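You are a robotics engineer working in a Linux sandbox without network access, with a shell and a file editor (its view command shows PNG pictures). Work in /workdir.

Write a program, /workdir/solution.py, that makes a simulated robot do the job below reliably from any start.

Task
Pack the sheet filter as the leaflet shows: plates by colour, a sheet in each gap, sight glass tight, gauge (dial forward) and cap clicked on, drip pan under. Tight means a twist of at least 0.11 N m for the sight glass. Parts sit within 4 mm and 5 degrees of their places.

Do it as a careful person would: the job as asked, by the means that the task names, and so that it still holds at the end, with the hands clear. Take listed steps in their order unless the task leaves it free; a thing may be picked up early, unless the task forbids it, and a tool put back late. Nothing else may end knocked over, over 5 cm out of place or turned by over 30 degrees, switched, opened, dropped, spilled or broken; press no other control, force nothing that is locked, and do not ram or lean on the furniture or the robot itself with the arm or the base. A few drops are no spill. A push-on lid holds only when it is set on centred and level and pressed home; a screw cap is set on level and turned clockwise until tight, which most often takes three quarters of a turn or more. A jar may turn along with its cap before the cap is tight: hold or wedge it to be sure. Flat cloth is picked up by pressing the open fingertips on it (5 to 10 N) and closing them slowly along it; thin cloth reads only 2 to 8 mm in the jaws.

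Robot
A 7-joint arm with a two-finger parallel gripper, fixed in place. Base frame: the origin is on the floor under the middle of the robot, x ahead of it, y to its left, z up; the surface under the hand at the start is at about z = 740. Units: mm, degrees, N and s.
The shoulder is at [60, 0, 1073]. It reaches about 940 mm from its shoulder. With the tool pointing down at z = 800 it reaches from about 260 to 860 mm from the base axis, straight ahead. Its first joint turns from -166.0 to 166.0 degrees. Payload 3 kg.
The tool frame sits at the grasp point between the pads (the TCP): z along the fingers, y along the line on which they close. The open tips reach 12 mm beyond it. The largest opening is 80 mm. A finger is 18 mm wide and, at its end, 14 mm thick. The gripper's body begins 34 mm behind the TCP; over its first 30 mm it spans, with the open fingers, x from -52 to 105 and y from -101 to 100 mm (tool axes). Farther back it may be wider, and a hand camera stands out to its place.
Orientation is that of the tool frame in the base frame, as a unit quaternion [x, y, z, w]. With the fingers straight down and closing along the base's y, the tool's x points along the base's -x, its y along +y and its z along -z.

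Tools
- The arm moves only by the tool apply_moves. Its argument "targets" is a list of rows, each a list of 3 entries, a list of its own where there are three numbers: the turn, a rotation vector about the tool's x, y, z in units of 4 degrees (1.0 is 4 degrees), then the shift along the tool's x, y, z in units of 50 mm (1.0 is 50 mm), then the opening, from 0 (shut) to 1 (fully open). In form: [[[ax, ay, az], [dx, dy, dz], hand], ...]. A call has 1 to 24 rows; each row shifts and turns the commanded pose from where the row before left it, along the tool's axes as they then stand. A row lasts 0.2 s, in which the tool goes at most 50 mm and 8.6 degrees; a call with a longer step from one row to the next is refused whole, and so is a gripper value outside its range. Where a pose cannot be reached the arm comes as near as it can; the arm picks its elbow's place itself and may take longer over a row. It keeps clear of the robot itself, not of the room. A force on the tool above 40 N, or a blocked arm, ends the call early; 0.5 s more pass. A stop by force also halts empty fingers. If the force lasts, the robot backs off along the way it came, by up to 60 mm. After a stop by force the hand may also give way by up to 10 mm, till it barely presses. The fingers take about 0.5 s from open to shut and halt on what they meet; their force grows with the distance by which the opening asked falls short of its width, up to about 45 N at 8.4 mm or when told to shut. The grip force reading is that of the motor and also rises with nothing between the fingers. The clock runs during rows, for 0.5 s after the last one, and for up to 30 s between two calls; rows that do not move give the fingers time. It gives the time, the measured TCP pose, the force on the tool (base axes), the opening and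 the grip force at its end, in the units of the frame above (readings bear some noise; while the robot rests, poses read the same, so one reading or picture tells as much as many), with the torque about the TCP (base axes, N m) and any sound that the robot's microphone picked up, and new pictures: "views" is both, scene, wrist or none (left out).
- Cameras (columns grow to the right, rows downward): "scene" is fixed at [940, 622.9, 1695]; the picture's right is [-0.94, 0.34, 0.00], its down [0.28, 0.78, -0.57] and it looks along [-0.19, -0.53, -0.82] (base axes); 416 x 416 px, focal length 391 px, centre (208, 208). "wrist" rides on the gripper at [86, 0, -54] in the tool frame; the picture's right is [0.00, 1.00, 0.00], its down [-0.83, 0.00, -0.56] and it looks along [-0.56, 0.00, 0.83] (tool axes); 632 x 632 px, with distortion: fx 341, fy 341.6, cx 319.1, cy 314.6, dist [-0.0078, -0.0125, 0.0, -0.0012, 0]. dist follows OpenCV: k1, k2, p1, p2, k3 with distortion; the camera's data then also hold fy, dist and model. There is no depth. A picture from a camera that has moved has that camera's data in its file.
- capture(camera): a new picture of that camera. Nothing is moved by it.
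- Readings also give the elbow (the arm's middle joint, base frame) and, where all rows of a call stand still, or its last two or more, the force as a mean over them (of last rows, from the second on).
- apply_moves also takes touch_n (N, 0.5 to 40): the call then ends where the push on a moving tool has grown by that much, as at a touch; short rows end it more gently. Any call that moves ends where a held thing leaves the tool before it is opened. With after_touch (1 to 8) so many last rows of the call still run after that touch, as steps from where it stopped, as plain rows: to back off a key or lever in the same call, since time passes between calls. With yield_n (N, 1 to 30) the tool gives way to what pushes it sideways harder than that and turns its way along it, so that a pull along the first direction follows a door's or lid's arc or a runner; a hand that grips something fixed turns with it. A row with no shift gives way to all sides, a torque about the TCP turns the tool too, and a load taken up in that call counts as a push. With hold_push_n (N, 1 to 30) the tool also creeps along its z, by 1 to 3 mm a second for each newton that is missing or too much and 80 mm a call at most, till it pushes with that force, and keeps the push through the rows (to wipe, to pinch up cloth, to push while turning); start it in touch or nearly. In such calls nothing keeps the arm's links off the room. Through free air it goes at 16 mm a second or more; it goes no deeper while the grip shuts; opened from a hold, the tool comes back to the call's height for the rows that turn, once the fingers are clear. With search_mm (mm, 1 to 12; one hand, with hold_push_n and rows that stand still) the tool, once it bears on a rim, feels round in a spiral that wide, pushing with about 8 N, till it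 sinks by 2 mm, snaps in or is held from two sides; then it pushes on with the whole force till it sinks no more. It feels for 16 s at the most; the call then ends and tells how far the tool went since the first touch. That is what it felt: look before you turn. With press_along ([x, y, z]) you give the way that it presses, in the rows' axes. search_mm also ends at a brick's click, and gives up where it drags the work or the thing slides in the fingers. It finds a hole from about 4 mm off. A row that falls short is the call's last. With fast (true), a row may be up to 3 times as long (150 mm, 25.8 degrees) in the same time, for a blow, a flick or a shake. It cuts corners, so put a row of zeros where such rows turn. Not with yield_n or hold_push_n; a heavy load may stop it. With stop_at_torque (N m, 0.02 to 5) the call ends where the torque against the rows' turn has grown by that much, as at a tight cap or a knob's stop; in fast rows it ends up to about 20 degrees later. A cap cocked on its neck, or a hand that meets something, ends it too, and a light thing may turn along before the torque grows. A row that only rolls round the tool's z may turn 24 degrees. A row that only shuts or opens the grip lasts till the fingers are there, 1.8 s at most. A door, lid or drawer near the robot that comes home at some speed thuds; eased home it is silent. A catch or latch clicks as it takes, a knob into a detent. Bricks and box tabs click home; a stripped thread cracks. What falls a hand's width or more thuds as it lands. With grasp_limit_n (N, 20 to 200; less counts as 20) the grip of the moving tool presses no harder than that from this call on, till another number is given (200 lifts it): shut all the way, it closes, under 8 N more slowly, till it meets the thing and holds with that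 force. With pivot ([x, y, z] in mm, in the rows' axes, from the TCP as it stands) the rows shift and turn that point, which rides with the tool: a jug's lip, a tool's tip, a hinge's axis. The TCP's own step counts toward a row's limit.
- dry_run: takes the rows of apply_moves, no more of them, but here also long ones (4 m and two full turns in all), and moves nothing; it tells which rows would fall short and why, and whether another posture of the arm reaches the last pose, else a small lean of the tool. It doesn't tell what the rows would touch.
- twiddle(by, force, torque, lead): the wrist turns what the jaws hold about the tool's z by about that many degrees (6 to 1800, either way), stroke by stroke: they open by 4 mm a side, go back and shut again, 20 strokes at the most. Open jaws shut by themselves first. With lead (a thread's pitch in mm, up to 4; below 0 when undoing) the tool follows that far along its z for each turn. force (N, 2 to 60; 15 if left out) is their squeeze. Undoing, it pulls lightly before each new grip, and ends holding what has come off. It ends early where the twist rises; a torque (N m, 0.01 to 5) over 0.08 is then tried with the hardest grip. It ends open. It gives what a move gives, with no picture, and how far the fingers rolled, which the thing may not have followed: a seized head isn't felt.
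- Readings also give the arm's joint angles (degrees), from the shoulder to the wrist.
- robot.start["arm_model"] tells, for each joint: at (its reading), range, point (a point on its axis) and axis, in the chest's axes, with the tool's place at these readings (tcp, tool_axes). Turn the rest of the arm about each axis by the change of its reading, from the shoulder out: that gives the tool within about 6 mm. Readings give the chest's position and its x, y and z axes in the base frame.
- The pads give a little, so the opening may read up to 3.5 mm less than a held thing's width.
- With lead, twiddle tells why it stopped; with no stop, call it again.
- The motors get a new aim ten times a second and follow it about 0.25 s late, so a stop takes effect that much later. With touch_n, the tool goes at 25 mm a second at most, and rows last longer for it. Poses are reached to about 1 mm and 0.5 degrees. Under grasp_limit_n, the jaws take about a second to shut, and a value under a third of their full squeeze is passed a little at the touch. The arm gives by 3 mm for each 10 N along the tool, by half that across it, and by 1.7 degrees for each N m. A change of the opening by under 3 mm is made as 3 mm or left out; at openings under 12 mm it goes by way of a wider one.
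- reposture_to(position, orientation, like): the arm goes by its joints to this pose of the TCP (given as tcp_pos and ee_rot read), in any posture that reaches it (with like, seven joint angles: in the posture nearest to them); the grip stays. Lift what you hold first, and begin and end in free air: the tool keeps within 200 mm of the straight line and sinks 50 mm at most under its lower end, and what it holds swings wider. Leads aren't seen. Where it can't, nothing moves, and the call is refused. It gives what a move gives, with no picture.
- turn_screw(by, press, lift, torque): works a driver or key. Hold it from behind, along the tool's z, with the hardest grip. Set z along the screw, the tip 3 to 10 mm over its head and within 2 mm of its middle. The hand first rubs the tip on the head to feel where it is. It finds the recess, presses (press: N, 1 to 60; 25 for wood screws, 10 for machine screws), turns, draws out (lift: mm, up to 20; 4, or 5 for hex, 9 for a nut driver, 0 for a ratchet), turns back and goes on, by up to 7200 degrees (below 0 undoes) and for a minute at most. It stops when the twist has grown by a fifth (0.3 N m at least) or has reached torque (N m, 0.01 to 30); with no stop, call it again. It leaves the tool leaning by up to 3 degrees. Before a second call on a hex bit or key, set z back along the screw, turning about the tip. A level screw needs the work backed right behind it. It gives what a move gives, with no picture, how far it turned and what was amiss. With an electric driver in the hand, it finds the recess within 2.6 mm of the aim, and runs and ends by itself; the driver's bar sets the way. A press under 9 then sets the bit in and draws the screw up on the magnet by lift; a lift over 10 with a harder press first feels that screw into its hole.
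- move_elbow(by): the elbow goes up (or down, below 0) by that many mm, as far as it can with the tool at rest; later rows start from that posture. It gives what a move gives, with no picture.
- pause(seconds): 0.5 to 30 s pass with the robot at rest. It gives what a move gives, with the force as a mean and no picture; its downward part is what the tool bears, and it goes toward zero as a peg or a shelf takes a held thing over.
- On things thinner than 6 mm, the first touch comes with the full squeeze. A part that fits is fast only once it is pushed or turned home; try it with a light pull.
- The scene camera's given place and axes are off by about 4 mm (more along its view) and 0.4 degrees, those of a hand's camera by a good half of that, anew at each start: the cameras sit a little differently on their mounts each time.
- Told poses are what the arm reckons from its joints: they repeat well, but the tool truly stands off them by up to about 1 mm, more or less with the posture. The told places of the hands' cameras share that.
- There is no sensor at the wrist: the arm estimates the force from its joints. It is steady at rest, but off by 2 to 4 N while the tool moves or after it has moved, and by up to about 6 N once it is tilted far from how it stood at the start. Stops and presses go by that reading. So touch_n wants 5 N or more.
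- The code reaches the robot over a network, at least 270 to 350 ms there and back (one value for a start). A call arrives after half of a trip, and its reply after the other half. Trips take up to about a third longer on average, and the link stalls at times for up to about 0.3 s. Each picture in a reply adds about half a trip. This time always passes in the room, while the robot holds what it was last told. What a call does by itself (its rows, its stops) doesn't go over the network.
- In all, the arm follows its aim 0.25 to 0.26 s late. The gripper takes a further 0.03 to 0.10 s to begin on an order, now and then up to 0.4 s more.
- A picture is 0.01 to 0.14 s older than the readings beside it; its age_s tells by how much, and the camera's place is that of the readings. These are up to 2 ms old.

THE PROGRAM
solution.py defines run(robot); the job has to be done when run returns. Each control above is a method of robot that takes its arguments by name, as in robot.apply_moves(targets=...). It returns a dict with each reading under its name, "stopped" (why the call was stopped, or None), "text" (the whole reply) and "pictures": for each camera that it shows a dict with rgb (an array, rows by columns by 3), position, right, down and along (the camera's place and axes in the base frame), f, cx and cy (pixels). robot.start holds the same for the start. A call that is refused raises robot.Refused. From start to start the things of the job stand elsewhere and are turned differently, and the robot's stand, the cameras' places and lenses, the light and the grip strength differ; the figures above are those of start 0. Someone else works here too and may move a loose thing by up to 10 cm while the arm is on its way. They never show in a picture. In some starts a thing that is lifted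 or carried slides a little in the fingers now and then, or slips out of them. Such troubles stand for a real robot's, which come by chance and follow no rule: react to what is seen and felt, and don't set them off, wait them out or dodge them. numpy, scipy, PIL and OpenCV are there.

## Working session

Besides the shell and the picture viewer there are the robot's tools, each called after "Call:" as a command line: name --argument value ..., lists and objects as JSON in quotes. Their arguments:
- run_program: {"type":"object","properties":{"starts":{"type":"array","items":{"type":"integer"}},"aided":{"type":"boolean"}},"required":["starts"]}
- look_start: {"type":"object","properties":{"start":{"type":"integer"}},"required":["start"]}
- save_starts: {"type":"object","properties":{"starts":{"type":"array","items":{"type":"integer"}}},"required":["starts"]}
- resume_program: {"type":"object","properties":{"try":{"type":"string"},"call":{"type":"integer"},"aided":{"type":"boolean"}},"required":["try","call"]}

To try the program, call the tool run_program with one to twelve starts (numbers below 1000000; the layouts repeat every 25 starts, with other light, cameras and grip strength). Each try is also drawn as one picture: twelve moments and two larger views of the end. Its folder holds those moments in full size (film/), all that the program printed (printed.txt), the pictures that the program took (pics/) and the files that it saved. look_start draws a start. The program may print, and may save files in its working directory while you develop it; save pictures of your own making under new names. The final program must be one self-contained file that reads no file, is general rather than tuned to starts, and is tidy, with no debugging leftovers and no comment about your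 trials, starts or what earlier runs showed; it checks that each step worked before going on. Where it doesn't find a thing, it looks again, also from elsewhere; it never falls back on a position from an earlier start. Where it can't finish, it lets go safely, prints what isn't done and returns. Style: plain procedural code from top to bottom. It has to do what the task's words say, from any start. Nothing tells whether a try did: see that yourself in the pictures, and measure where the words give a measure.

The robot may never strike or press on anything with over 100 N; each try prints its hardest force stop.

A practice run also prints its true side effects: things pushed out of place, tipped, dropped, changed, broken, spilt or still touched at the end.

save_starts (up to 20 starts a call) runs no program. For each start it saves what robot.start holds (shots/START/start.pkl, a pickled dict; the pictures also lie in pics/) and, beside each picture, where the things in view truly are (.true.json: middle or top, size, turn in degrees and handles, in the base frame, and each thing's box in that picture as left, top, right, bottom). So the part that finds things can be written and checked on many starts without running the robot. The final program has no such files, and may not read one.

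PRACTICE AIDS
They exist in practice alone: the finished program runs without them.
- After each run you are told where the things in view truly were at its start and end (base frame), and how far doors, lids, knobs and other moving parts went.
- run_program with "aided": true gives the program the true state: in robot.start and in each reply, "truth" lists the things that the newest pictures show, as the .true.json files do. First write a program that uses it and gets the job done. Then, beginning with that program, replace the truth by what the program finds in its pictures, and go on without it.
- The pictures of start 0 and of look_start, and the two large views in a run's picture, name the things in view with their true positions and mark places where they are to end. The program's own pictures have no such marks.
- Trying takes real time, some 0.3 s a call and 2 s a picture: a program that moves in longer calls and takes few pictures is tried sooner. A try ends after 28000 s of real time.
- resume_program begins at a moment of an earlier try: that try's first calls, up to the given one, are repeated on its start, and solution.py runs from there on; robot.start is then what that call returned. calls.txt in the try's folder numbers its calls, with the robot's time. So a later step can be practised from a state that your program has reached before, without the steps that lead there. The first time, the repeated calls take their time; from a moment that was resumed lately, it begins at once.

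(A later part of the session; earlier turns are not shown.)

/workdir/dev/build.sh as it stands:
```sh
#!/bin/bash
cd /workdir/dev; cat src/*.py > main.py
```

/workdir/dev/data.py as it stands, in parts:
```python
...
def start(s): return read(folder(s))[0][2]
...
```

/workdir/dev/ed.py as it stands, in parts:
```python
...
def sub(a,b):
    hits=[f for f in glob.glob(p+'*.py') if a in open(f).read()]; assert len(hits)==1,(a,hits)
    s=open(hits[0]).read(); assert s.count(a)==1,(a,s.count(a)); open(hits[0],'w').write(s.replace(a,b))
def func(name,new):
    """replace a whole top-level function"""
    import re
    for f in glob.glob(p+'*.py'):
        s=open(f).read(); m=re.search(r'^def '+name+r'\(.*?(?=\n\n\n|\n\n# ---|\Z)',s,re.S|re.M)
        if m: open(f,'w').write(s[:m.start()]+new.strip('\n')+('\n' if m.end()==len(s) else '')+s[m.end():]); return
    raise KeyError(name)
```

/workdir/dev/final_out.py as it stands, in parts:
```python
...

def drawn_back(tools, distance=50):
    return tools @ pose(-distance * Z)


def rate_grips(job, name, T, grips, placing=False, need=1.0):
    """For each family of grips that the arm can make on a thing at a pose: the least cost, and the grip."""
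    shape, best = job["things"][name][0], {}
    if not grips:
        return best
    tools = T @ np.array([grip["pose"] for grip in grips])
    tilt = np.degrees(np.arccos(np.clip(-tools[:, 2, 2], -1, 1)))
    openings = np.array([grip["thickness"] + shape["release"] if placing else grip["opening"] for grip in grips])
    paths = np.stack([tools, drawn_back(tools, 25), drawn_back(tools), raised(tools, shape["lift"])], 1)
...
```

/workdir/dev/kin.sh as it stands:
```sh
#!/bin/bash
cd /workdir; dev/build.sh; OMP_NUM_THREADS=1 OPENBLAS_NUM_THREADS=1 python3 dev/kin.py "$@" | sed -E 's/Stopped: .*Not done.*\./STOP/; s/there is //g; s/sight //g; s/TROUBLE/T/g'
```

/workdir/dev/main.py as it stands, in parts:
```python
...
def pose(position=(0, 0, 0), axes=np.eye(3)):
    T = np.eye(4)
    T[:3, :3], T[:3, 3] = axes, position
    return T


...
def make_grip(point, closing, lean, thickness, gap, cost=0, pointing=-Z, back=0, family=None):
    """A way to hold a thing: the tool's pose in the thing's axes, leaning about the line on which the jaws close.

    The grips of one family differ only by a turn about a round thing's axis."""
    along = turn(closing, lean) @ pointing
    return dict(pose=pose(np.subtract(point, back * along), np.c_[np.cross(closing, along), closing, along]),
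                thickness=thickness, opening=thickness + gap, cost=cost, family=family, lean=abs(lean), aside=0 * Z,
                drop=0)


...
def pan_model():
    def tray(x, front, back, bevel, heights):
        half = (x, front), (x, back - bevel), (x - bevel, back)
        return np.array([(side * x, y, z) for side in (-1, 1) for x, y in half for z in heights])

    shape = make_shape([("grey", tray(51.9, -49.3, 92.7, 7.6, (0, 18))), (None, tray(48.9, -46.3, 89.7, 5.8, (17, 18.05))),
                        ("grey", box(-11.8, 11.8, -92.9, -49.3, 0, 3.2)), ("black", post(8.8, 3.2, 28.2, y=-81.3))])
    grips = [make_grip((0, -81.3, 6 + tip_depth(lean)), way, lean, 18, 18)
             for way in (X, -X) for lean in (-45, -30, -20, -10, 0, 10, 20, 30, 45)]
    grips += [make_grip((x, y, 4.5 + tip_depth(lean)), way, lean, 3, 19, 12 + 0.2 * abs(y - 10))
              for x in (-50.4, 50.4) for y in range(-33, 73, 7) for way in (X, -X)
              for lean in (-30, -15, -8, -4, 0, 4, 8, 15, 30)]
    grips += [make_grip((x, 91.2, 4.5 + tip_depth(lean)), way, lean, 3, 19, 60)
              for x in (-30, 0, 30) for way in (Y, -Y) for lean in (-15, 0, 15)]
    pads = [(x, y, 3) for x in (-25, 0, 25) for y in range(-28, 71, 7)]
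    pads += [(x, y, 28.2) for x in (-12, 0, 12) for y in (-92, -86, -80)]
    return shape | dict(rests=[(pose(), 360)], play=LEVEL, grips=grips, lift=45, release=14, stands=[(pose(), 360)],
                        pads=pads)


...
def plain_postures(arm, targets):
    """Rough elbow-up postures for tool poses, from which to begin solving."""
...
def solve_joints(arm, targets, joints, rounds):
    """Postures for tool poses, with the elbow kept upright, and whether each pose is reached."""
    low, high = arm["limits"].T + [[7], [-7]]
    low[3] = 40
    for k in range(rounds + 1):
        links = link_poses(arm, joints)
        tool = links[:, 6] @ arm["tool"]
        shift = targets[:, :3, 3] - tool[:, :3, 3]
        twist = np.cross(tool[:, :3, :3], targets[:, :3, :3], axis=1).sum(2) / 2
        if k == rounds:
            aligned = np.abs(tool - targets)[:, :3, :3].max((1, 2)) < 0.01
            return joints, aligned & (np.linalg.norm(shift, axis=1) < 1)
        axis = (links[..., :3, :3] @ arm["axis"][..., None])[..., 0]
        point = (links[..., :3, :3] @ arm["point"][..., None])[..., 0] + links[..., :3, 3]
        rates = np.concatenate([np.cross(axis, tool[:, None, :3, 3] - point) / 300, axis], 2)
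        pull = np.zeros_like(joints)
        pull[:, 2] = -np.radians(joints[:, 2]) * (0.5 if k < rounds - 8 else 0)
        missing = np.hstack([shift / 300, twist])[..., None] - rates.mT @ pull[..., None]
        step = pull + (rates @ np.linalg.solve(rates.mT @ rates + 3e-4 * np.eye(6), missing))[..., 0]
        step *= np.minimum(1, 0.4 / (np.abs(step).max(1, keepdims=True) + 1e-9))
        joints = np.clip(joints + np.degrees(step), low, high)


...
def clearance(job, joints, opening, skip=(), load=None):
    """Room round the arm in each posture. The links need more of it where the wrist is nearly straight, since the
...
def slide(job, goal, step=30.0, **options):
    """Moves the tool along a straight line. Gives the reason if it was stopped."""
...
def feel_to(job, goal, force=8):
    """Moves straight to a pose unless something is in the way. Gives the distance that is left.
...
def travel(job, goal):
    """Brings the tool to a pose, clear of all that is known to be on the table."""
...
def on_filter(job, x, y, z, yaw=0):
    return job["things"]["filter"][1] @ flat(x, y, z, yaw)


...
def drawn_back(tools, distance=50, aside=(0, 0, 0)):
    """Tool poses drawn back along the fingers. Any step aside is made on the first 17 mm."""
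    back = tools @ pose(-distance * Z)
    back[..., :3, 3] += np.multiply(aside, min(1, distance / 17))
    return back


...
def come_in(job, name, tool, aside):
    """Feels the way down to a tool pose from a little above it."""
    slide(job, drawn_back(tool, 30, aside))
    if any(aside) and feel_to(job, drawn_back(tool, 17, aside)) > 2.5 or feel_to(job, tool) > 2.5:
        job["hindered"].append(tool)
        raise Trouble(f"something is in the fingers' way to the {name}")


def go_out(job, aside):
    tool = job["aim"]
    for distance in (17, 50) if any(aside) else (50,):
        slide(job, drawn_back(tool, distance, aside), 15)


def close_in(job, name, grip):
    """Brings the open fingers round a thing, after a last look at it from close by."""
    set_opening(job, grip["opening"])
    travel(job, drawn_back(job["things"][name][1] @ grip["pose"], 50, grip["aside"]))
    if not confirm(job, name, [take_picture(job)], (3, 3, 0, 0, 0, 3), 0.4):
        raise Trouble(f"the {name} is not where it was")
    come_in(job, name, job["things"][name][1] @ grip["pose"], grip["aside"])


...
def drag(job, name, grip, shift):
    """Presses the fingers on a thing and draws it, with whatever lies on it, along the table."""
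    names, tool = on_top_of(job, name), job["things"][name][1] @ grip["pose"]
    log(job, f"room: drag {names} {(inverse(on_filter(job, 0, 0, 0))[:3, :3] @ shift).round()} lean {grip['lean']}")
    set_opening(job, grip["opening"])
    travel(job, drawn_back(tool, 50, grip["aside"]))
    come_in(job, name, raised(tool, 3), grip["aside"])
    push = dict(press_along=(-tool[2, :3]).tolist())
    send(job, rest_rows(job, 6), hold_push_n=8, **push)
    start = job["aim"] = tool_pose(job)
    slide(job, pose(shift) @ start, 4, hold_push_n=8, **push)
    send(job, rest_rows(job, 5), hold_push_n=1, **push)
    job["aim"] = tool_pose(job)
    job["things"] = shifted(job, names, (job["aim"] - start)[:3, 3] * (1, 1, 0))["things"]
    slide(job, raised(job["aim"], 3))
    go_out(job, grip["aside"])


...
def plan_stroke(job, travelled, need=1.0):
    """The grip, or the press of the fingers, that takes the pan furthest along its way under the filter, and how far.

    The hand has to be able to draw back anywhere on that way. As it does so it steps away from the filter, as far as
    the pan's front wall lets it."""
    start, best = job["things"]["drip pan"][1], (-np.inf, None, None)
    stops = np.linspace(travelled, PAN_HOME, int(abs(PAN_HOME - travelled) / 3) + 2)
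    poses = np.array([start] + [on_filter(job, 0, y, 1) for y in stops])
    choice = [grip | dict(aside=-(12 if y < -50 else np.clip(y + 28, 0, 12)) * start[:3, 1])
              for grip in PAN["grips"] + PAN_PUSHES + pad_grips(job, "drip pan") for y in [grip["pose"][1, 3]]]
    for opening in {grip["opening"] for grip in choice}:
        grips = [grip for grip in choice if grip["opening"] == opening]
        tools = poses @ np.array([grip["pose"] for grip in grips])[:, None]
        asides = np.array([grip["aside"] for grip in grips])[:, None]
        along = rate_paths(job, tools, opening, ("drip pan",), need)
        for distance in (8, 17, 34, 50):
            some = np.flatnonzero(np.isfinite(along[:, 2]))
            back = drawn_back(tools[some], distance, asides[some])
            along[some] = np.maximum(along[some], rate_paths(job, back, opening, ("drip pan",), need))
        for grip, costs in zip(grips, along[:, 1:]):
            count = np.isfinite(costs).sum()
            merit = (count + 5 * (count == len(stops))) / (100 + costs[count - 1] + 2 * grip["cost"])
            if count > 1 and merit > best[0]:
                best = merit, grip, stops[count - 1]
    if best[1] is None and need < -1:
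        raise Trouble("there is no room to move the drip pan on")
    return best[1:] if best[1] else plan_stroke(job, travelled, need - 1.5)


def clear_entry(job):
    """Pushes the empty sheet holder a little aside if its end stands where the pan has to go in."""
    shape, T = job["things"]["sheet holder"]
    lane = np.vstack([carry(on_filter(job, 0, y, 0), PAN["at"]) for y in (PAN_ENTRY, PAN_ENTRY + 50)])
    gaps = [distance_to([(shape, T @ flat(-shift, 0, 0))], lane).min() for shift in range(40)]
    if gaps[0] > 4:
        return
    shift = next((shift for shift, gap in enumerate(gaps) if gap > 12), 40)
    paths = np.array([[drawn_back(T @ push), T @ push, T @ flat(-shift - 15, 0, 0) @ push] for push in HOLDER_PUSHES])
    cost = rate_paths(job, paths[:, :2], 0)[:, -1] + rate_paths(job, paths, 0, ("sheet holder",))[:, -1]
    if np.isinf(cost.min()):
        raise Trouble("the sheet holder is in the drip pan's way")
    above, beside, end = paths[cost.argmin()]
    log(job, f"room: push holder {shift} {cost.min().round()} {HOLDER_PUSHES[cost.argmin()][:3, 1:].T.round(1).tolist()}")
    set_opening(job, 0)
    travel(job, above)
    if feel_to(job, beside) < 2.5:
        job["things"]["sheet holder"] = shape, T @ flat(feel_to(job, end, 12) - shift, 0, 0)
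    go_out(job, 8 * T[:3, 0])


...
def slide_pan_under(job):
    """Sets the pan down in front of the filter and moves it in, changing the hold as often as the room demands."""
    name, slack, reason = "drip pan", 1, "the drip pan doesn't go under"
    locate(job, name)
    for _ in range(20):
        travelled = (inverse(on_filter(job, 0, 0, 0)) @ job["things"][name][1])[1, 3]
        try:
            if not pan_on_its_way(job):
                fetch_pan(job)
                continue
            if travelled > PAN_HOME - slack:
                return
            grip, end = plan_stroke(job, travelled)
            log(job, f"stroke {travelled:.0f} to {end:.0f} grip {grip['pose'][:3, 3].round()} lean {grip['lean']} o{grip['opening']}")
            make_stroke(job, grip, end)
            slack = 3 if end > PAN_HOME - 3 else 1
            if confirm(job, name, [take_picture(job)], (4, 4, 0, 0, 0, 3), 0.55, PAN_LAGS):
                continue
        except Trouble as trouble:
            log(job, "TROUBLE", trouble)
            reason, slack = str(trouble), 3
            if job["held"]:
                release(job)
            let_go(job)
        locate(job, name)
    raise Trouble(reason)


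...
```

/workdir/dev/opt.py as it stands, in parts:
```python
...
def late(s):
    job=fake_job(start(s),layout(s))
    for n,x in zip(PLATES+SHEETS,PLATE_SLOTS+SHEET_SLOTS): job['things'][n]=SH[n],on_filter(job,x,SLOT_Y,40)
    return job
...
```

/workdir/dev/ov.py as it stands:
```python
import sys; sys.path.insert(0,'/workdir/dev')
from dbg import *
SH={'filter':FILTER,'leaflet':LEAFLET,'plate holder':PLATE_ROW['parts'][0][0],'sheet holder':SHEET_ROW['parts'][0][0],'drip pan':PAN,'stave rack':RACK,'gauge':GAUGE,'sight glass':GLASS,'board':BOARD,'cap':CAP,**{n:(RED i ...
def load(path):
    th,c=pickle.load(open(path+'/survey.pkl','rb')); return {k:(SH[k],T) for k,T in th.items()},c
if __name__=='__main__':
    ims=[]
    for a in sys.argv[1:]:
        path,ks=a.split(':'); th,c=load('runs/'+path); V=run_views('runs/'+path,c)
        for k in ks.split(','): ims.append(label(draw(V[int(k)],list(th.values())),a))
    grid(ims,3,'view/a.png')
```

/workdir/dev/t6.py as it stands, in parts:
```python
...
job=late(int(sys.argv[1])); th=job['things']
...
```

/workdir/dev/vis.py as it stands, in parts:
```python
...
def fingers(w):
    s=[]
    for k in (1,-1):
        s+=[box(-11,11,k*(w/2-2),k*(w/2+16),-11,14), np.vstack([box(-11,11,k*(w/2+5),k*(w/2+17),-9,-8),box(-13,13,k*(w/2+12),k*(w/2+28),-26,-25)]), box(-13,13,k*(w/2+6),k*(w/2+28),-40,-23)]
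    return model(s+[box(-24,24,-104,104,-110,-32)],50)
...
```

```bash
cd /workdir/dev; cat src/h_survey.py; cat devsol.py; cat kin.py; cat t6.py
```

```text
# ---------------------------------------------------------------- finding the things

def others_than(job, *names):
    return [thing for name, thing in job["things"].items() if name not in names]


def middle_of(job, name):
    shape, T = job["things"][name]
    return carry(T, shape["middle"])


def on_filter(job, x, y, z, yaw=0):
    return job["things"]["filter"][1] @ flat(x, y, z, yaw)


def facing_front(job, T):
    """Of the two poses that a thing which looks the same from both ends may have, the one that faces as the filter."""
    return T @ flat(0, 0, 0, 180 * (angle_between(T[:3, 0], on_filter(job, 0, 0, 0)[:3, 0]) > 90))


def look_round(job, target, distances, bearings, pitch=65, name=None):
    return [look_at(job, target, distances, bearing, pitch, name) for bearing in bearings]


def calibrate(job, views, T, reaches):
    """Fits the filter's pose together with the hand camera's seat on its mount."""
    T, _ = refine(views, FILTER, T, others_than(job, "filter"), FILTER["play"], reaches,
                  camera_play=(3, 3, 5, 0.4, 0.4, 0.4))
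    job["correction"] = inverse(views[0]["told"]) @ views[0]["eye"]
    job["things"]["filter"] = FILTER, T


def find_filter(job):
    """Sweeps the table from high up, then looks at the filter from three sides. Gives all the pictures.

    Which end is which shows in the gauge's socket and the sight glass's stud."""
    views, foot = [], job["arm"]["point"][0] * (1, 1, 0) + TABLE * Z
    for bearings in ((30, 0, -30), (-60, 60), (90, -90), (45, 15, -15, -45)):
        views += [look_at(job, foot + 600 * turn(Z, bearing)[:, 0], (500, 560), pitch=68) for bearing in bearings]
        rating, T = search(views, FILTER, foot + 400 * X, 750, [])
        if rating < 0.12:
            continue
        views += look_round(job, carry(T, 80 * Z), (330, 380, 430), (0, -75, 75))
        calibrate(job, views, search(views[-3:], FILTER, T[:3, 3], 60, [])[1], (12, 8, 6, 4, 3, 2, 2))
        ways = [fit(views[-3:], FILTER, on_filter(job, 0, 0, 0, yaw), []) for yaw in (0, 180)]
        ports = [refine(views[-3:], PORTS, T, [(FILTER, T)], (0.3, 0.3, 0.3, 0, 0, 0.1), (3, 2))[1] for _, T in ways]
        rating, T = ways[np.argmax(ports)]
        note(job, f"filter", rating, T)
        log(job, f"ports {ports[0]:.2f} {ports[1]:.2f}")
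        if rating > 0.25 and abs(ports[0] - ports[1]) > 0.1:
            calibrate(job, views, T, (4, 3, 2, 2))
            return views
    raise Trouble("the filter is not to be seen")


def find(job, name, shape, views, centre, reach):
    """Searches the pictures for a thing. If it isn't in them, looks again from elsewhere and searches more widely."""
    others, close = others_than(job, name), (230, 280, 350, 430, 480)
    rating, T = search(views, shape, centre, reach, others)
    for attempt in range(3):
        note(job, name, rating, T)
        if rating > 0.33:
            break
        if attempt == 0:
            fresh = look_round(job, centre if rating < 0.15 else carry(T, shape["middle"]), close, (-60, 0, 60), 75)
        else:
            reach += 150
            fresh = [view for way in ways_round(120) for view in look_round(
                job, centre + 0.4 * reach * turn(Z, 60 * attempt) @ way, close[2:], (-30, 30))]
        rating, T = max([(rating, T), search(fresh, shape, centre, reach, others, 20)], key=lambda pair: pair[0])
    if rating < 0.25:
        raise Trouble(f"the {name} is not to be seen")
    job["things"][name] = shape, T


def find_row(job, row, names, views, centre):
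    """Finds a holder with its flat things."""
    find(job, names[0], row, views, centre, 450)
    T = job["things"][names[0]][1]
    for name, (shape, place) in zip(names, row["parts"]):
        job["homes"][name] = facing_front(job, T @ place)
        job["things"][name] = shape, job["homes"][name]


def survey(job):
    """Finds the filter, what stands round it and the parts. The hand stays high until the tall things are known."""
    views = find_filter(job)
    inlet_side, outlet_side = on_filter(job, -250, 0, 40)[:3, 3], on_filter(job, 320, 0, 0)[:3, 3]
    views += look_round(job, inlet_side, (430, 480), (0,)) + look_round(job, outlet_side, (450, 500), (0, -50, 50))
    with suppress(Trouble):
        find(job, "leaflet", LEAFLET, views[-7:], middle_of(job, "filter"), 550)
    find_row(job, PLATE_ROW, ["plate holder"] + PLATES, views[-7:], inlet_side)
    find_row(job, SHEET_ROW, ["sheet holder"] + SHEETS, views[-7:], inlet_side)
    find(job, "drip pan", PAN, views[-7:], outlet_side, 450)
    with suppress(Trouble):
        find(job, "stave rack", RACK, views[-3:], outlet_side, 380)
    job["floor"] = TABLE + 100

    views = views[-7:] + [look_at(job, on_filter(job, x, 0, 110)[:3, 3], (200, 240, 290), bearing, pitch)
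                          for x, bearing, pitch in ((60, 60, 45), (0, 0, 80), (-60, -60, 45))]
    calibrate(job, views, on_filter(job, 0, 0, 0), (4, 3, 2, 2))
    note(job, "filter", *fit(views, FILTER, on_filter(job, 0, 0, 0), others_than(job, "filter")))
    views = views[4:7] + look_round(job, outlet_side, (280, 330, 380), (-60, 0, 60), 70)
    for name, shape in (("gauge", GAUGE), ("sight glass", GLASS), ("board", BOARD)):
        find(job, name, shape, views, outlet_side, 230)
    job["things"]["board"] = BOARD, facing_front(job, job["things"]["board"][1])
    rating, T = search(views, CAP, outlet_side, 230, others_than(job))
    note(job, "cap", rating, T)
    if rating > 0.2:
        job["things"]["cap"] = CAP, T
    job["floor"] = TABLE
import sys; sys.path.insert(0,'/workdir/dev')
from wrap import *
def run(robot): go(robot,seed=False)
"""Kinematic rehearsal of the whole job on the 25 layouts, with perfect sight"""
import sys,io,time,os; sys.path.insert(0,'/workdir/dev')
from ov import *
import main as M
PLATE_SLOTS,SHEET_SLOTS,SLOT_Y=(-39,13,-13,39),(-52,-26,0,26,52),-1.6
FO=pickle.load(open('/workdir/dev/found.pkl','rb'))
def layout(s):
    f=f'/workdir/dev/surveys/{s}.pkl'; d=FO[s]
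    if os.path.exists(f): th={k:(SH[k],T) for k,T in pickle.load(open(f,'rb'))[0].items()}
    else:
        th={n:(SH[n],d.get(k,lying(33*Z,20,X,90)[0])) for n,k in (('filter','filter'),('leaflet','leaflet'),('drip pan','pan'),('stave rack','rack'),('gauge','gauge'),('sight glass','glass'),('board','board'))}
        for row,k,names in ((PLATE_ROW,'plates',['plate holder']+PLATES),(SHEET_ROW,'sheets',['sheet holder']+SHEETS)):
            for n,(shape,pl) in zip(names,row['parts']): th[n]=shape,d[k]@pl@flat(0,0,0,180*(angle_between(d[k][:3,0],d['filter'][:3,0])>90))
    th['board']=BOARD,facing_front(dict(things=th),th['board'][1])
    th.setdefault('cap',(CAP,d.get('cap',np.eye(4)))); tr=truth(s)
    for n,k in (('pressure gauge','gauge'),('sight glass','sight glass'),('vent cap','cap')):
        if n in tr:
            t=tr[n][0]; S,T=th[k]
            if t['tilt']<3: T=flat(0,0,0,t['yaw'] if k!='gauge' or abs((t['yaw']-yaw_of(T)+180)%360-180)<90 else t['yaw']+180)
            elif abs(angle_between(T[:3,2],Z)-t['tilt'])>8: T=flat(0,0,0,t['yaw'])@pose(axes=turn(X,t['tilt'])); print('guessed',s,k)
            th[k]=S,pose(np.array(t['centre'])-carry(T,S['middle']))@T
    return th
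class Refused(Exception): pass
class Fake:
    Refused=Refused
    def __init__(s,st):
        s.start=st; s.arm=make_arm(st); s.q=np.array(st['joint angles'],float); s.w=80.; s.txt=io.StringIO(); s.n=0; s.job=None; s.worst=99
        s.T=pose(st['tcp_pos'],Rotation.from_quat(st['ee_rot']).as_matrix())
    def reply(s,**k):
        s.n+=1
        return {'tcp_pos':s.T[:3,3].tolist(),'ee_rot':Rotation.from_matrix(s.T[:3,:3]).as_quat().tolist(),'grip_width':s.w,'joint angles':s.q.tolist(),'stopped':None,'heard':'snap'}|k
    def apply_moves(s,targets,**o):
        for r,d,h in targets:
            s.T=s.T@pose(np.array(d)*50,Rotation.from_rotvec(np.array(r)*4,degrees=True).as_matrix())
            q,ok=solve_joints(s.arm,s.T[None],s.q[None],14); s.q=q[0]
            if not ok[0]: print('SHORT',s.T[:3,3].round(),s.q.round(),file=s.txt)
            s.w=max(h*80,s.thick) if h==0 else h*80
        return s.reply()
    def reposture_to(s,position,orientation,like):
        s.T=pose(position,Rotation.from_quat(orientation).as_matrix()); s.q=np.array(like); return s.reply()
    def twiddle(s,**k): s.w=40; return s.reply(stopped='torque')
def rehearse(s,th=None,first=None,verbose=False):
    th=th or layout(s); R=Fake(start(s)); R.thick=0; t=time.time(); out=[]
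    def survey(job): job['things']=dict(th); job['floor']=TABLE; R.job=job
    def take_hold(job,name,grip): R.thick=grip['thickness']; return TH(job,name,grip)
    def fit_part(job,name):
        if first and name not in first:
            if name in PLATES: job['things'][name]=SH[name],on_filter(job,PLATE_SLOTS[PLATES.index(name)],SLOT_Y,40)
            if name in SHEETS: job['things'][name]=SH[name],on_filter(job,SHEET_SLOTS[SHEETS.index(name)],SLOT_Y,40)
            return
        FP(job,name)
    M.survey=survey; M.take_hold=take_hold; M.fit_part=fit_part; M.confirm=lambda *a,**k:True; M.look_in_hand=lambda job:None; M.find_dial=lambda *a:None
    M.take_picture=lambda job:dict(eye=M.tool_pose(job)@job['mount']); M.click_on=M.screw_on=M.set_down; M.print=lambda *a,**k:print(*a,**({'file':R.txt}|k))
    M.run(R); txt=R.txt.getvalue()
    if verbose: return txt
    import re
    seen=[]
    for l in txt.split('\n'):
        m=re.match(r'plan (.*): direct (\S+) best (\S+) of (\d+)',l)
        if m and (float(m[3])>150 or m[2]!=m[3]): l=f'{m[1]} {m[2]}/{m[3]}'
        elif l.startswith('stroke'): l=l[l.index(' to ')+4:l.index(' grip')]+l[l.rindex(' o'):].replace(' ','')
        elif l.startswith("room: drag ['drip pan']") and seen and seen[-1].endswith('o6'): continue
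        elif not l.startswith(('TROUBLE','Stopped','SHORT','room')): continue
        if l not in seen: seen.append(l)
    return f"{s}: "+'; '.join(seen)[:420]+f' ({time.time()-t:.0f}s)'
TH,FP=M.take_hold,M.fit_part
LATE=['gauge','sight glass','cap','drip pan']
def one(a): return rehearse(a[0],first=a[1])
if __name__=='__main__':
    from multiprocessing import Pool
    ss=range(25) if sys.argv[1]=='all' else map(int,sys.argv[1].split(','))
    first=LATE if 'late' in sys.argv else None
    if 'v' in sys.argv: print(rehearse(list(ss)[0],first=first,verbose=True))
    else:
        with Pool(2) as p:
            for r in p.imap(one,[(s,first) for s in ss]): print(r,flush=True)
from opt import *
import time
job=late(int(sys.argv[1])); th=job['things']
for n,S in (('gauge',GAUGE),('sight glass',GLASS),('cap',CAP)): th[n]=S,on_filter(job,*PLACES[n])
y=PAN_ENTRY; show(job,['sheet holder','leaflet'])
while y<PAN_HOME-1:
    th['drip pan']=PAN,on_filter(job,0,y,0); t=time.time(); g,e=plan_stroke(job,y); t=time.time()-t
    tools=np.array([drawn_back(on_filter(job,0,e+3,1.5)@g['pose'],d,g['aside']) for d in (0,17,34,50)]); q,ok=solve_joints(job['arm'],tools,plain_postures(job['arm'],tools),30)
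    per={n:clearance(job|dict(things={n:t},floor=0),q,g['opening']) for n,t in th.items() if n!='drip pan'}; n=min(per,key=lambda n:per[n].min())
    print(round(y),round(e),g['opening'],g['pose'][:3,3].round(),g['pose'][:3,1].round(1),g['lean'],ok.all(),n,per[n].round(),q[0].round(),'%.0fs'%t); y=e
```

```bash
cd /workdir/dev; ./build.sh; cat opt.py | head -40; (timeout 500 python3 t6.py 11 2>&1 | head -12)
```

```text
from why import *
def late(s):
    job=fake_job(start(s),layout(s))
    for n,x in zip(PLATES+SHEETS,PLATE_SLOTS+SHEET_SLOTS): job['things'][n]=SH[n],on_filter(job,x,SLOT_Y,40)
    return job
def ev(job,th):
    j=job|dict(things=th); S,T=th['gauge']; h=rate_grips(j,'gauge',T,S['grips'],False); t=rate_grips(j,'gauge',on_filter(j,-114,0,116.5),S['grips'],True)
    return f"{len(h)}/{min([c for c,_ in h.values()],default=np.inf):.0f}/{link(h,t)[0]:.0f}"
if __name__=='__main__':
  for s in (0,7,8,11,14,19,23):
    job=late(s); th=job['things']; out=[ev(job,th)]
    for o in ('sight glass','drip pan','leaflet','stave rack'): out.append(o[:5]+' '+ev(job,{k:v for k,v in th.items() if k!=o}))
    way=unit((job['arm']['point'][0]-middle_of(job,'gauge'))*(1,1,0))
    for d in (25,42,70):
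        t2={k:(S,pose(way*d)@T if k in('board','gauge','cap','sight glass') else T) for k,(S,T) in th.items()}
        out.append(f'd{d} '+ev(job,t2)+' -g '+ev(job,{k:v for k,v in t2.items() if k!='sight glass'}))
    print(s,' | '.join(out))
robot [-142.  646.] sheet holder [-196. -114.   17.] y16 z[0. 0. 1.] leaflet [167. 205. 133.] y1 z[0. 0. 1.]
-178 -175 6.0 [-25.  49.  15.] [-1.  0.  0.] 0 True first blue plate [ 0. 11.  2.  2.] [ -36.   69.   -0.   55.    0.   56. -171.] 6s
-175 -172 6.0 [-25.  49.  15.] [-1.  0.  0.] 0 True first blue plate [-2.  9. -1. -1.] [ -36.   68.   -0.   57.    0.   55. -171.] 11s
-172 -169 6.0 [-25.  28.  16.] [-1.  -0.3  0. ] 4 True filter [-1. 10.  9. 10.] [ -37.   70.    0.   53.    1.   52. -187.] 11s
-169 -166 6.0 [-25.  42.  15.] [-1.  0.  0.] 0 True first blue plate [-1. 10.  1.  1.] [ -36.   69.   -0.   56.    0.   56. -171.] 5s
-166 -163 6.0 [-25.  42.  15.] [-1.  0.  0.] 0 True first blue plate [-4.  8. -2. -2.] [ -36.   68.   -0.   58.    0.   55. -171.] 16s
-163 -160 6.0 [-25.  35.  15.] [-1.  0.  0.] 0 True first blue plate [-0. 10.  2.  2.] [ -36.   69.   -0.   55.    0.   56. -171.] 5s
-160 -157 6.0 [-25.  35.  15.] [-1.  0.  0.] 0 True first blue plate [-3.  9. -1. -1.] [ -36.   68.   -0.   57.    0.   55. -171.] 10s
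-157 -154 6.0 [-25.  28.  15.] [-1.  0.  0.] 0 True first blue plate [ 1. 11.  3.  3.] [ -36.   69.   -0.   55.    0.   56. -171.] 5s
-154 -151 6.0 [-25.  28.  15.] [-1.  0.  0.] 0 True first blue plate [-2.  9. -0. -0.] [ -36.   68.   -0.   56.    0.   55. -171.] 10s
-151 -148 6.0 [-25.   7.  16.] [-1.  -0.3  0. ] 4 True filter [-1. 10.  9. 10.] [ -37.   70.    0.   53.    1.   52. -187.] 5s
-148 -145 6.0 [-25.  21.  15.] [-1.  0.  0.] 0 True first blue plate [-1. 10.  1.  1.] [ -36.   69.   -0.   56.    0.   56. -171.] 5s
```

```bash
cd /workdir; cat dev/lg.sh; for r in runs/02[4-8]_*; do f=$(ls $r/*.txt | tr '\n' ' '); grep -h -A3 "stroke.*o6" $r/log.txt 2>/dev/null | cut -c1-150 | sed "s|^|$(basename $r) |"; done | head -70; ls runs/028_start70
```

```text
#!/bin/bash
# lg.sh run [from-pattern]
grep -v '^  \[' runs/$1/log.txt | sed -E 's/  +/ /g; s/\[ /[/g; s/ \]/]/g; s/ plate//; s/-0\.0?([] ])/0\1/g; s/\.0?([] ])/\1/g; s/ tilt 0.0$//; s/confirm/c/; s/ moved / /; s/colour /col/' | sed -n "/${2:-.}/,\$p" | cut -c1-190
024_start0 stroke -118 to -62 grip [-12. -92.  43.] lean 15 o6
024_start0 room: drag ['drip pan'] [-0. 56.  0.] lean 15
024_start0   [343] 724.7 apply n2  [826.5, 33.5, 806.6] F [-2.0, 1.4, -2.0] w 5.4 0.1 q [0, 60, 3, 64, -3, 56, -176] mean force: [-2.16, 1.3, -1.95]
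024_start0   [344] 726.2 repos n0  [885.7, 69.1, 832.5] F [-2.6, 0.2, -1.0] w 5.4 0.1 q [3, 64, 2, 58, 2, 44, -192]
024_start0 --
024_start0 stroke -65 to -41 grip [ 12. -92.  41.] lean 0 o6
024_start0 room: drag ['drip pan'] [-0. 23.  0.] lean 0
024_start0   [352] 742.1 apply n2  [830.3, 69.8, 825.8] F [-1.3, -2.2, -1.8] w 5.4 0.0 q [2, 52, 4, 82, 0, 32, -191] mean force: [-1.27, -2.1, -1.74]
024_start0   [353] 744.2 repos n0  [844.2, 97.4, 832.1] F [-0.9, 0.2, -2.3] w 5.4 0.1 q [7, 65, 0, 51, 0, 64, -173]
024_start19 stroke -120 to -67 grip [-12. -86.  43.] lean 15 o6
024_start19 room: drag ['drip pan'] [ 1. 53.  0.] lean 15
024_start19   [370] 830.6 apply n2  [827.4, 83.7, 806.7] F [-1.0, 0.2, 1.3] w 5.5 0.0 q [7, 61, -1, 62, 0, 57, -174] mean force: [-0.72, 0.2, 1.27]
024_start19   [371] 832.0 repos n0  [880.4, 119.5, 832.6] F [0.3, -0.2, 0.3] w 5.5 0.1 q [6, 64, 4, 57, -2, 44, -187]
024_start22 stroke -178 to -160 grip [-25.  35.  15.] lean 0 o6
024_start22 room: drag ['drip pan'] [-1. 18.  0.] lean 0
024_start22   [321] 722.3 apply n2  [580.8, -557.5, 966.9] F [-0.2, 2.5, 0.3] w 5.8 0.1 q [-49, 41, 0, 76, 11, 57, -57] mean force: [-0.26, 2.43, 0.33]
024_start22   [322] 724.8 repos n0  [619.9, -566.5, 956.4] F [-1.0, 2.3, -0.4] w 5.8 0.1 q [-47, 49, 1, 64, 4, 59, -118]
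024_start22 --
024_start22 stroke -162 to -144 grip [-25.   7.  16.] lean 4 o6
024_start22 room: drag ['drip pan'] [-0. 18.  0.] lean 4
024_start22   [331] 740.5 apply n2  [617.3, -533.6, 796.2] F [-1.0, 0.7, -14.6] w 5.8 0.2 q [-45, 61, 2, 64, -2, 53, -178] mean force: [-1.13, 0.78, -14.63]
024_start22   [332] 742.1 repos n0  [634.8, -552.0, 806.5] F [-1.3, 0.8, 1.2] w 5.8 0.0 q [-44, 65, 0, 55, 1, 55, -194]
024_start22 --
024_start22 stroke -145 to -124 grip [-25. -14.  16.] lean 4 o6
024_start22 room: drag ['drip pan'] [ 1. 21.  0.] lean 4
024_start22   [346] 770.2 apply n2  [603.9, -532.7, 981.5] F [0.1, 0.9, -1.2] w 5.3 0.1 q [-44, 46, 0, 64, 0, 71, -47] mean force: [0.18, 0.83, -1.07]
024_start22   [347] 772.9 repos n0  [633.4, -558.1, 964.2] F [-1.7, 2.1, 0.3] w 5.3 0.0 q [-46, 51, 2, 58, -2, 64, -119]
024_start22 --
024_start22 stroke -124 to -103 grip [-25. -35.  16.] lean 4 o6
024_start22 room: drag ['drip pan'] [ 1. 21.  0.] lean 4
024_start22   [381] 840.6 apply n2  [589.2, -518.8, 981.3] F [0.5, 0.1, 1.5] w 7.0 0.0 q [-46, 40, 2, 72, -1, 68, -47] mean force: [0.6, -0.05, 1.51]
024_start22   [382] 843.5 repos n0  [627.8, -552.6, 965.1] F [-0.5, 0.1, 0.8] w 7.0 0.1 q [-45, 49, 2, 62, -1, 62, -120]
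024_start22 --
024_start22 stroke -109 to -68 grip [-12. -86.  43.] lean 15 o6
024_start22 room: drag ['drip pan'] [ 1. 42.  0.] lean 15
024_start22   [398] 876.6 apply n2  [574.1, -503.4, 980.9] F [-1.4, 1.4, 0.3] w 6.0 0.0 q [-46, 36, 2, 80, -2, 64, -47] mean force: [-1.37, 1.32, 0.28]
024_start22   [399] 881.2 repos n0  [662.7, -568.0, 831.9] F [-1.5, 2.7, -0.3] w 6.0 0.1 q [-44, 64, 0, 57, 5, 44, -196]
024_start22 --
024_start22 stroke -73 to -44 grip [-12. -92.  42.] lean 4 o6
024_start22 room: drag ['drip pan'] [ 1. 29.  0.] lean 4
024_start22   [413] 910.6 apply n2  [597.4, -476.6, 985.6] F [-1.1, 0.0, 0.8] w 5.8 0.0 q [-39, 42, 0, 67, -8, 80, -40] mean force: [-1.11, 0.02, 0.76]
024_start22   [414] 914.9 repos n0  [649.6, -550.7, 831.4] F [-2.5, 1.1, 1.7] w 5.8 0.0 q [-44, 66, 3, 50, -3, 60, -176]
024_start22 --
024_start22 stroke -51 to -40 grip [-12. -92.  41.] lean 0 o6
024_start22 room: drag ['drip pan'] [-1. 11.  0.] lean 0
024_start22   [422] 929.6 apply n2  [629.6, -530.0, 827.9] F [-0.5, -0.9, 0.9] w 5.8 0.0 q [-45, 58, 3, 66, -4, 52, -175] mean force: [-0.41, -0.85, 1.01]
024_start22   [423] 931.1 repos n0  [637.4, -537.0, 831.6] F [-1.4, 0.1, 0.2] w 5.8 0.1 q [-43, 64, 1, 53, -1, 63, -176]
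025_start29 stroke -178 to -44 grip [-12. -92.  42.] lean 4 o6.0
025_start29 room: drag ['drip pan'] [  0. 134.   0.] lean 4
025_start29   [367] 844.4 apply n2  [761.5, 184.7, 814.2] F [-0.6, -1.1, -0.9] w 5.3 0.0 q [14, 50, 1, 82, -1, 48, -164] mean force: [-0.64, -1.14, -0.93]
025_start29   [368] 846.5 repos n0  [855.0, 121.9, 831.6] F [-1.5, -0.5, 0.4] w 5.3 0.0 q [8, 66, 1, 51, -2, 60, -170]
025_start33 stroke -178 to -98 grip [-25. -28.  15.] lean 0 o6.0
025_start33 room: drag ['drip pan'] [ 0. 80.  0.] lean 0
025_start33   [342] 803.7 apply n2  [809.7, 185.1, 805.1] F [-0.1, -0.3, -0.6] w 5.8 0.1 q [14, 61, 0, 62, 0, 57, -166] mean force: [-0.08, -0.21, -0.66]
025_start33   [343] 805.2 repos n0  [843.3, 109.4, 805.2] F [0.3, 0.9, -1.1] w 5.8 0.0 q [8, 68, 0, 49, 0, 63, -172]
026_start37 stroke -118 to -47 grip [  0. -86.  41.] lean 4 o6.0
026_start37 room: drag ['drip pan'] [-0. 71.  0.] lean 4
026_start37   [293] 741.3 apply n2  [542.5, -564.0, 806.8] F [-0.9, -0.2, 1.0] w 5.7 0.0 q [-50, 52, 1, 80, -1, 44, -184] mean force: [-0.85, -0.22, 0.98] stops s
026_start37   [294] 743.6 repos n0  [627.6, -577.3, 830.4] F [-0.6, -0.6, -0.2] w 5.7 0.1 q [-46, 68, 2, 47, -2, 61, -180] stops so far: 1, the hardest at 40 N
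026_start40 stroke -131 to -41 grip [-12. -92.  41.] lean 4 o6.0
026_start40 room: drag ['drip pan'] [ 0. 89.  0.] lean 4
026_start40   [284] 694.1 apply n2  [788.7, 86.1, 806.9] F [0.4, 0.2, -0.7] w 5.5 0.0 q [7, 55, 0, 73, 0, 57, -174] mean force: [0.41, 0.17, -0.71]
026_start40   [285] 696.0 repos n0  [868.7, 23.3, 831.0] F [-1.1, 2.7, -0.1] w 5.5 0.0 q [2, 68, 0, 47, 0, 61, -178]
026_start58 stroke -178 to -107 grip [-25. -21.  15.] lean 0 o6.0
026_start58 room: drag ['drip pan'] [-0. 71.  0.] lean 0
026_start58   [330] 847.7 apply n2  [807.7, 184.1, 806.4] F [-0.3, -0.3, -0.9] w 5.8 0.0 q [14, 61, 0, 63, 0, 56, -166] mean force: [-0.4, -0.27, -0.75]
026_start58   [331] 849.4 repos n0  [844.6, 108.9, 804.9] F [-1.9, 1.4, -0.5] w 5.8 0.0 q [8, 68, 0, 48, 0, 63, -172]
026_start58 --
026_start58 stroke -148 to -59 grip [-12. -80.  41.] lean 8 o6.0
026_start58 room: drag ['drip pan'] [ 1. 89.  0.] lean 8
calls.txt
film
film.png
kept.pkl
log.pkl
log.txt
pics
printed.txt
solution.py
survey.pkl
```

```bash
cd /workdir/dev; cp -r src /tmp/src_before_aside; cat ed.py; cat > /tmp/e1.py <<'EOF'
import sys; sys.path.insert(0,'/workdir/dev')
from ed import *
func('drawn_back','''def drawn_back(tools, distance=50):
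    return tools @ pose(-distance * Z)


def way_out(job, tools, distance, aside):
    """Tool poses drawn back along the fingers. Where the hand is in under the filter's rails, it steps away from them
    on the first 17 mm, by no more than aside."""
    back, front = drawn_back(tools, distance), on_filter(job, 0, -140, 0)
    depth = (tools[..., :3, 3] - front[:3, 3]) @ front[:3, 1]
    back[..., :3, 3] -= min(1, distance / 17) * np.clip(depth, 0, aside)[..., None] * front[:3, 1]
    return back
''')
sub('lean=abs(lean), aside=0 * Z,\n                drop=0)','lean=abs(lean),\n                aside=0, drop=0)')
sub('slide(job, drawn_back(tool, 30, aside))','slide(job, way_out(job, tool, 30, aside))')
sub('if any(aside) and feel_to(job, drawn_back(tool, 17, aside))','if aside and feel_to(job, way_out(job, tool, 17, aside))')
func('go_out','''def go_out(job, aside=0):
    tool = job["aim"]
    for distance in (17, 50) if aside else (50,):
        slide(job, way_out(job, tool, distance, aside), 15)
''')
sub('travel(job, drawn_back(job["things"][name][1] @ grip["pose"], 50, grip["aside"]))','travel(job, way_out(job, job["things"][name][1] @ grip["pose"], 50, grip["aside"]))')
sub('travel(job, drawn_back(tool, 50, grip["aside"]))','travel(job, way_out(job, tool, 50, grip["aside"]))')
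sub('grip | dict(aside=-(12 if y < -50 else np.clip(y + 28, 0, 12)) * start[:3, 1])','grip | dict(aside=12 if y < -50 else np.clip(y + 28, 0, 12))')
sub('back = drawn_back(tools[some], distance, asides[some])','back = way_out(job, tools[some], distance, asides[some])')
sub('    go_out(job, 8 * T[:3, 0])','    slide(job, pose(8 * T[:3, 0]) @ drawn_back(job["aim"], 4))\n    go_out(job)')
sub('low[3] = 40','low[3] = 36')
EOF
python3 /tmp/e1.py; ./build.sh; sed -i "s/drawn_back(on_filter(job,0,e+3,1.5)@g\['pose'\],d,g\['aside'\])/way_out(job,on_filter(job,0,e,1.5)@g['pose'],d,g['aside'])/" t6.py; (timeout 500 python3 t6.py 11 2>&1 | head -30)
```

```text
p='/workdir/dev/src/'
import glob
def sub(a,b):
    hits=[f for f in glob.glob(p+'*.py') if a in open(f).read()]; assert len(hits)==1,(a,hits)
    s=open(hits[0]).read(); assert s.count(a)==1,(a,s.count(a)); open(hits[0],'w').write(s.replace(a,b))
def func(name,new):
    """replace a whole top-level function"""
    import re
    for f in glob.glob(p+'*.py'):
        s=open(f).read(); m=re.search(r'^def '+name+r'\(.*?(?=\n\n\n|\n\n# ---|\Z)',s,re.S|re.M)
        if m: open(f,'w').write(s[:m.start()]+new.strip('\n')+('\n' if m.end()==len(s) else '')+s[m.end():]); return
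    raise KeyError(name)
robot [-142.  646.] sheet holder [-196. -114.   17.] y16 z[0. 0. 1.] leaflet [167. 205. 133.] y1 z[0. 0. 1.]
-178 -166 6.0 [-25.  42.  15.] [-1.  0.  0.] 0 True first blue plate [ 1. 11.  4.  4.] [ -36.   70.   -0.   54.    0.   57. -171.] 5s
-166 -154 6.0 [-25.  28.  15.] [-1.  0.  0.] 0 True first blue plate [ 3. 13.  6.  6.] [ -36.   70.   -0.   52.    0.   57. -171.] 5s
-154 -145 22 [-50.   9.  16.] [-1. -0. -0.] 0 True filter [1. 5. 5. 5.] [ -38.   73.    0.   47.    0.   60. -173.] 5s
-145 -133 6.0 [-25.   7.  15.] [-1.  0.  0.] 0 True first blue plate [ 4. 13.  6.  6.] [ -36.   70.   -0.   52.    0.   57. -171.] 5s
-133 -125 22 [-50. -12.  16.] [-1. -0. -0.] 0 True filter [2. 5. 5. 5.] [ -38.   73.    0.   47.    0.   60. -173.] 5s
-125 -113 6.0 [-25. -14.  15.] [-1.  0.  0.] 0 True first blue plate [ 4. 13.  6.  6.] [ -36.   70.   -0.   52.    0.   57. -171.] 5s
-113 -107 6.0 [-25. -21.  15.] [-1.  0.  0.] 0 True first red plate [ 5. 10.  2.  2.] [ -36.   71.   -0.   51.    0.   58. -171.] 5s
-107 -80 6.0 [-12. -80.  42.] [-1.  -0.3  0. ] 15 True first blue plate [5. 6. 2. 2.] [ -36.   66.    0.   61.    2.   38. -188.] 5s
-80 -62 6.0 [-12. -86.  41.] [-1.  0.  0.] 8 True first blue plate [12.  4.  4.  3.] [ -35.   67.   -0.   56.   -2.   49. -169.] 5s
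-62 -44 6.0 [-12. -92.  41.] [-1.  0.  0.] 4 True first blue plate [5. 2. 2. 2.] [ -35.   67.   -0.   56.   -1.   53. -170.] 4s
-44 -29 30 [-22. -99.  28.] [-1. -0. -0.] 0.0 True filter [ 2. 13. 13. 13.] [ -36.   70.   -0.   52.    0.   59. -171.] 4s
-29 -26 0 [ -7. -99.  18.] [-1. -0. -0.] 0.0 True filter [ 2. 11. 11. 11.] [ -35.   71.   -0.   51.    0.   58. -170.] 3s
-26 -23 0 [ -7. -99.  18.] [-1. -0. -0.] 0.0 True filter [0. 8. 8. 8.] [ -35.   70.   -0.   53.    0.   57. -170.] 6s
Traceback (most recent call last):
  File "/workdir/dev/t6.py", line 7, in <module>
    th['drip pan']=PAN,on_filter(job,0,y,0); t=time.time(); g,e=plan_stroke(job,y); t=time.time()-t
                                                                ~~~~~~~~~~~^^^^^^^
  File "/workdir/dev/main.py", line 1561, in plan_stroke
    return best[1:] if best[1] else plan_stroke(job, travelled, need - 1.5)
                                    ~~~~~~~~~~~^^^^^^^^^^^^^^^^^^^^^^^^^^^^
  File "/workdir/dev/main.py", line 1561, in plan_stroke
    return best[1:] if best[1] else plan_stroke(job, travelled, need - 1.5)
                                    ~~~~~~~~~~~^^^^^^^^^^^^^^^^^^^^^^^^^^^^
  File "/workdir/dev/main.py", line 1560, in plan_stroke
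    raise Trouble("there is no room to move the drip pan on")
main.Trouble: there is no room to move the drip pan on
```

```bash
cd /workdir/dev; cat > /tmp/q.py <<'EOF'
import sys; sys.path.insert(0,'/workdir/dev')
from opt import *
job=late(11); th=job['things']
for n,S in (('gauge',GAUGE),('sight glass',GLASS),('cap',CAP)): th[n]=S,on_filter(job,*PLACES[n])
th['drip pan']=PAN,on_filter(job,0,-178,0)
for x in (-25,-50):
  for y in range(-152,-120,4):
    tool=on_filter(job,0,0,0)@make_grip((x,y,15),-X,0,0,6)['pose']
    tools=np.array([way_out(job,tool,d,12) for d in (0,17,34,50)]); q,ok=solve_joints(job['arm'],tools,plain_postures(job['arm'],tools),30)
    per={n:clearance(job|dict(things={n:t},floor=0),q,6) for n,t in th.items() if n!='drip pan'}; n=min(per,key=lambda n:per[n].min())
    print(x,y,ok,n,per[n].round(),q[0].round(),q[1].round())
EOF
python3 /tmp/q.py
```

```text
-25 -152 [False False False False] second blue plate [-59.  33.  32.  25.] [ -37.   87.    0.   36.   -0.   72. -172.] [ -37.   76.    0.   38.   -0.   66. -172.]
-25 -148 [False False False  True] sheet holder [15. -7. 27. 45.] [ -37.   79.    0.   36.   -0.   65. -172.] [ -37.   80.    0.   36.   -0.   68. -172.]
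-25 -144 [False  True  True  True] sheet holder [-12.  30.  45.  45.] [ -37.   81.    0.   36.   -0.   66. -172.] [ -37.   77.    0.   37.    0.   66. -172.]
-25 -140 [ True  True  True  True] first blue plate [12. 15.  7.  7.] [ -37.   78.    0.   39.    0.   63. -172.] [ -37.   74.    0.   42.    0.   63. -172.]
-25 -136 [ True  True  True  True] first blue plate [10. 15.  7.  7.] [ -36.   75.    0.   44.    0.   61. -171.] [ -37.   74.    0.   42.    0.   63. -172.]
-25 -132 [ True  True  True  True] second blue plate [ 6. 25. 29. 30.] [ -36.   73.    0.   48.    0.   59. -171.] [ -37.   74.    0.   42.    0.   63. -172.]
-25 -128 [ True  True  True  True] first blue plate [ 5. 15.  7.  7.] [ -36.   71.   -0.   51.    0.   58. -171.] [ -37.   74.    0.   42.    0.   63. -172.]
-25 -124 [ True  True  True  True] first blue plate [ 1. 12.  3.  3.] [ -36.   70.   -0.   54.    0.   56. -171.] [ -36.   72.    0.   46.    0.   61. -171.]
-50 -152 [False False False False] sheet holder [ 8. -8. 16. 27.] [ -38.   79.    0.   36.   -0.   66. -173.] [ -38.   80.    0.   36.   -0.   68. -173.]
-50 -148 [False False  True  True] sheet holder [-18.  20.  26.  33.] [ -38.   81.    0.   36.   -0.   67. -173.] [ -38.   78.    0.   36.    0.   66. -173.]
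-50 -144 [ True  True  True  True] gauge [ 7. 17. 30. 43.] [ -38.   78.    0.   38.    0.   64. -173.] [ -38.   75.    0.   42.    0.   64. -173.]
-50 -140 [ True  True  True  True] gauge [ 4. 15. 28. 40.] [ -38.   75.    0.   43.    0.   61. -173.] [ -38.   73.    0.   46.    0.   62. -173.]
-50 -136 [ True  True  True  True] gauge [ 1. 15. 28. 40.] [ -38.   73.    0.   47.    0.   60. -173.] [ -38.   73.    0.   46.    0.   62. -173.]
-50 -132 [ True  True  True  True] filter [-3.  5.  5.  5.] [ -38.   71.   -0.   51.    0.   58. -173.] [ -38.   73.    0.   46.    0.   62. -173.]
-50 -128 [ True  True  True  True] filter [-7.  5.  5.  5.] [ -38.   70.   -0.   53.    0.   57. -173.] [ -38.   73.    0.   46.    0.   62. -173.]
-50 -124 [ True  True  True  True] filter [-11.   1.   1.   1.] [ -38.   69.   -0.   56.    0.   55. -173.] [ -38.   71.   -0.   49.    0.   60. -173.]
```

```bash
cd /workdir/dev; cat > /tmp/e2.py <<'EOF'
import sys; sys.path.insert(0,'/workdir/dev')
from ed import *
sub('for x in (-25, 0, 25) for y in range(-28, 71, 7)]','for x in (-25, 0, 25) for y in range(-28, 71, 4)]')
sub('    for _ in range(20):\n        travelled','    for _ in range(30):\n        travelled')
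EOF
python3 /tmp/e2.py; ./build.sh; (timeout 280 python3 t6.py 11 2>&1 | grep -v '^ ' | head -30) & (timeout 500 ./kin.sh 11 late); wait
```

```text
robot [-142.  646.] sheet holder [-196. -114.   17.] y16 z[0. 0. 1.] leaflet [167. 205. 133.] y1 z[0. 0. 1.]
-178 -166 6.0 [-25.  40.  15.] [-1.  0.  0.] 0 True first blue plate [ 3. 13.  6.  6.] [ -36.   70.   -0.   53.    0.   57. -171.] 7s
-166 -154 6.0 [-25.  28.  15.] [-1.  0.  0.] 0 True first blue plate [ 3. 13.  6.  6.] [ -36.   70.   -0.   52.    0.   57. -171.] 7s
-154 -145 22 [-50.   9.  16.] [-1. -0. -0.] 0 True filter [1. 5. 5. 5.] [ -38.   73.    0.   47.    0.   60. -173.] 8s
-145 -130 6.0 [-25.   4.  15.] [-1.  0.  0.] 0 True first blue plate [ 4. 13.  6.  6.] [ -36.   70.   -0.   52.    0.   57. -171.] 8s
-130 -119 6.0 [-25.  -8.  15.] [-1.  0.  0.] 0 True first blue plate [ 4. 13.  6.  6.] [ -36.   70.   -0.   52.    0.   57. -171.] 8s
-119 -107 6.0 [-25. -20.  15.] [-1.  0.  0.] 0 True first red plate [ 4. 10.  2.  2.] [ -36.   70.   -0.   52.    0.   57. -171.] 8s
-107 -80 6.0 [-12. -80.  42.] [-1.  -0.3  0. ] 15 True first blue plate [5. 6. 2. 2.] [ -36.   66.    0.   61.    2.   38. -188.] 8s
-80 -62 6.0 [-12. -86.  41.] [-1.  0.  0.] 8 True first blue plate [12.  4.  4.  3.] [ -35.   67.   -0.   56.   -2.   49. -169.] 8s
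-62 -44 6.0 [-12. -92.  41.] [-1.  0.  0.] 4 True first blue plate [5. 2. 2. 2.] [ -35.   67.   -0.   56.   -1.   53. -170.] 7s
-44 -29 30 [-22. -99.  28.] [-1. -0. -0.] 0.0 True filter [ 2. 13. 13. 13.] [ -36.   70.   -0.   52.    0.   59. -171.] 7s
-29 -26 0 [ -7. -99.  18.] [-1. -0. -0.] 0.0 True filter [ 2. 11. 11. 11.] [ -35.   71.   -0.   51.    0.   58. -170.] 6s
-26 -23 0 [ -7. -99.  18.] [-1. -0. -0.] 0.0 True filter [0. 8. 8. 8.] [ -35.   70.   -0.   53.    0.   57. -170.] 14s
Traceback (most recent call last):
main.Trouble: there is no room to move the drip pan on
11: drip pan inf/340; drip pan inf/185; gauge inf/inf; room: drag ['gauge'] [-28.  28.   0.] lean 45; gauge inf/296; gauge 154/154; glass inf/99; -166o6.0; room: drag ['drip pan'] [ 0. 12.  0.] lean 0; -154o6.0; -145o22; -130o6.0; room: drag ['drip pan'] [ 0. 15.  0.] lean 0; -119o6.0; -107o6.0; room: drag ['drip pan'] [-0. 12.  0.] lean 0; -80o6.0; room: drag ['drip pan'] [ 0. 27.  0.] lean 15; -62o6.0; room: drag (131s)
```

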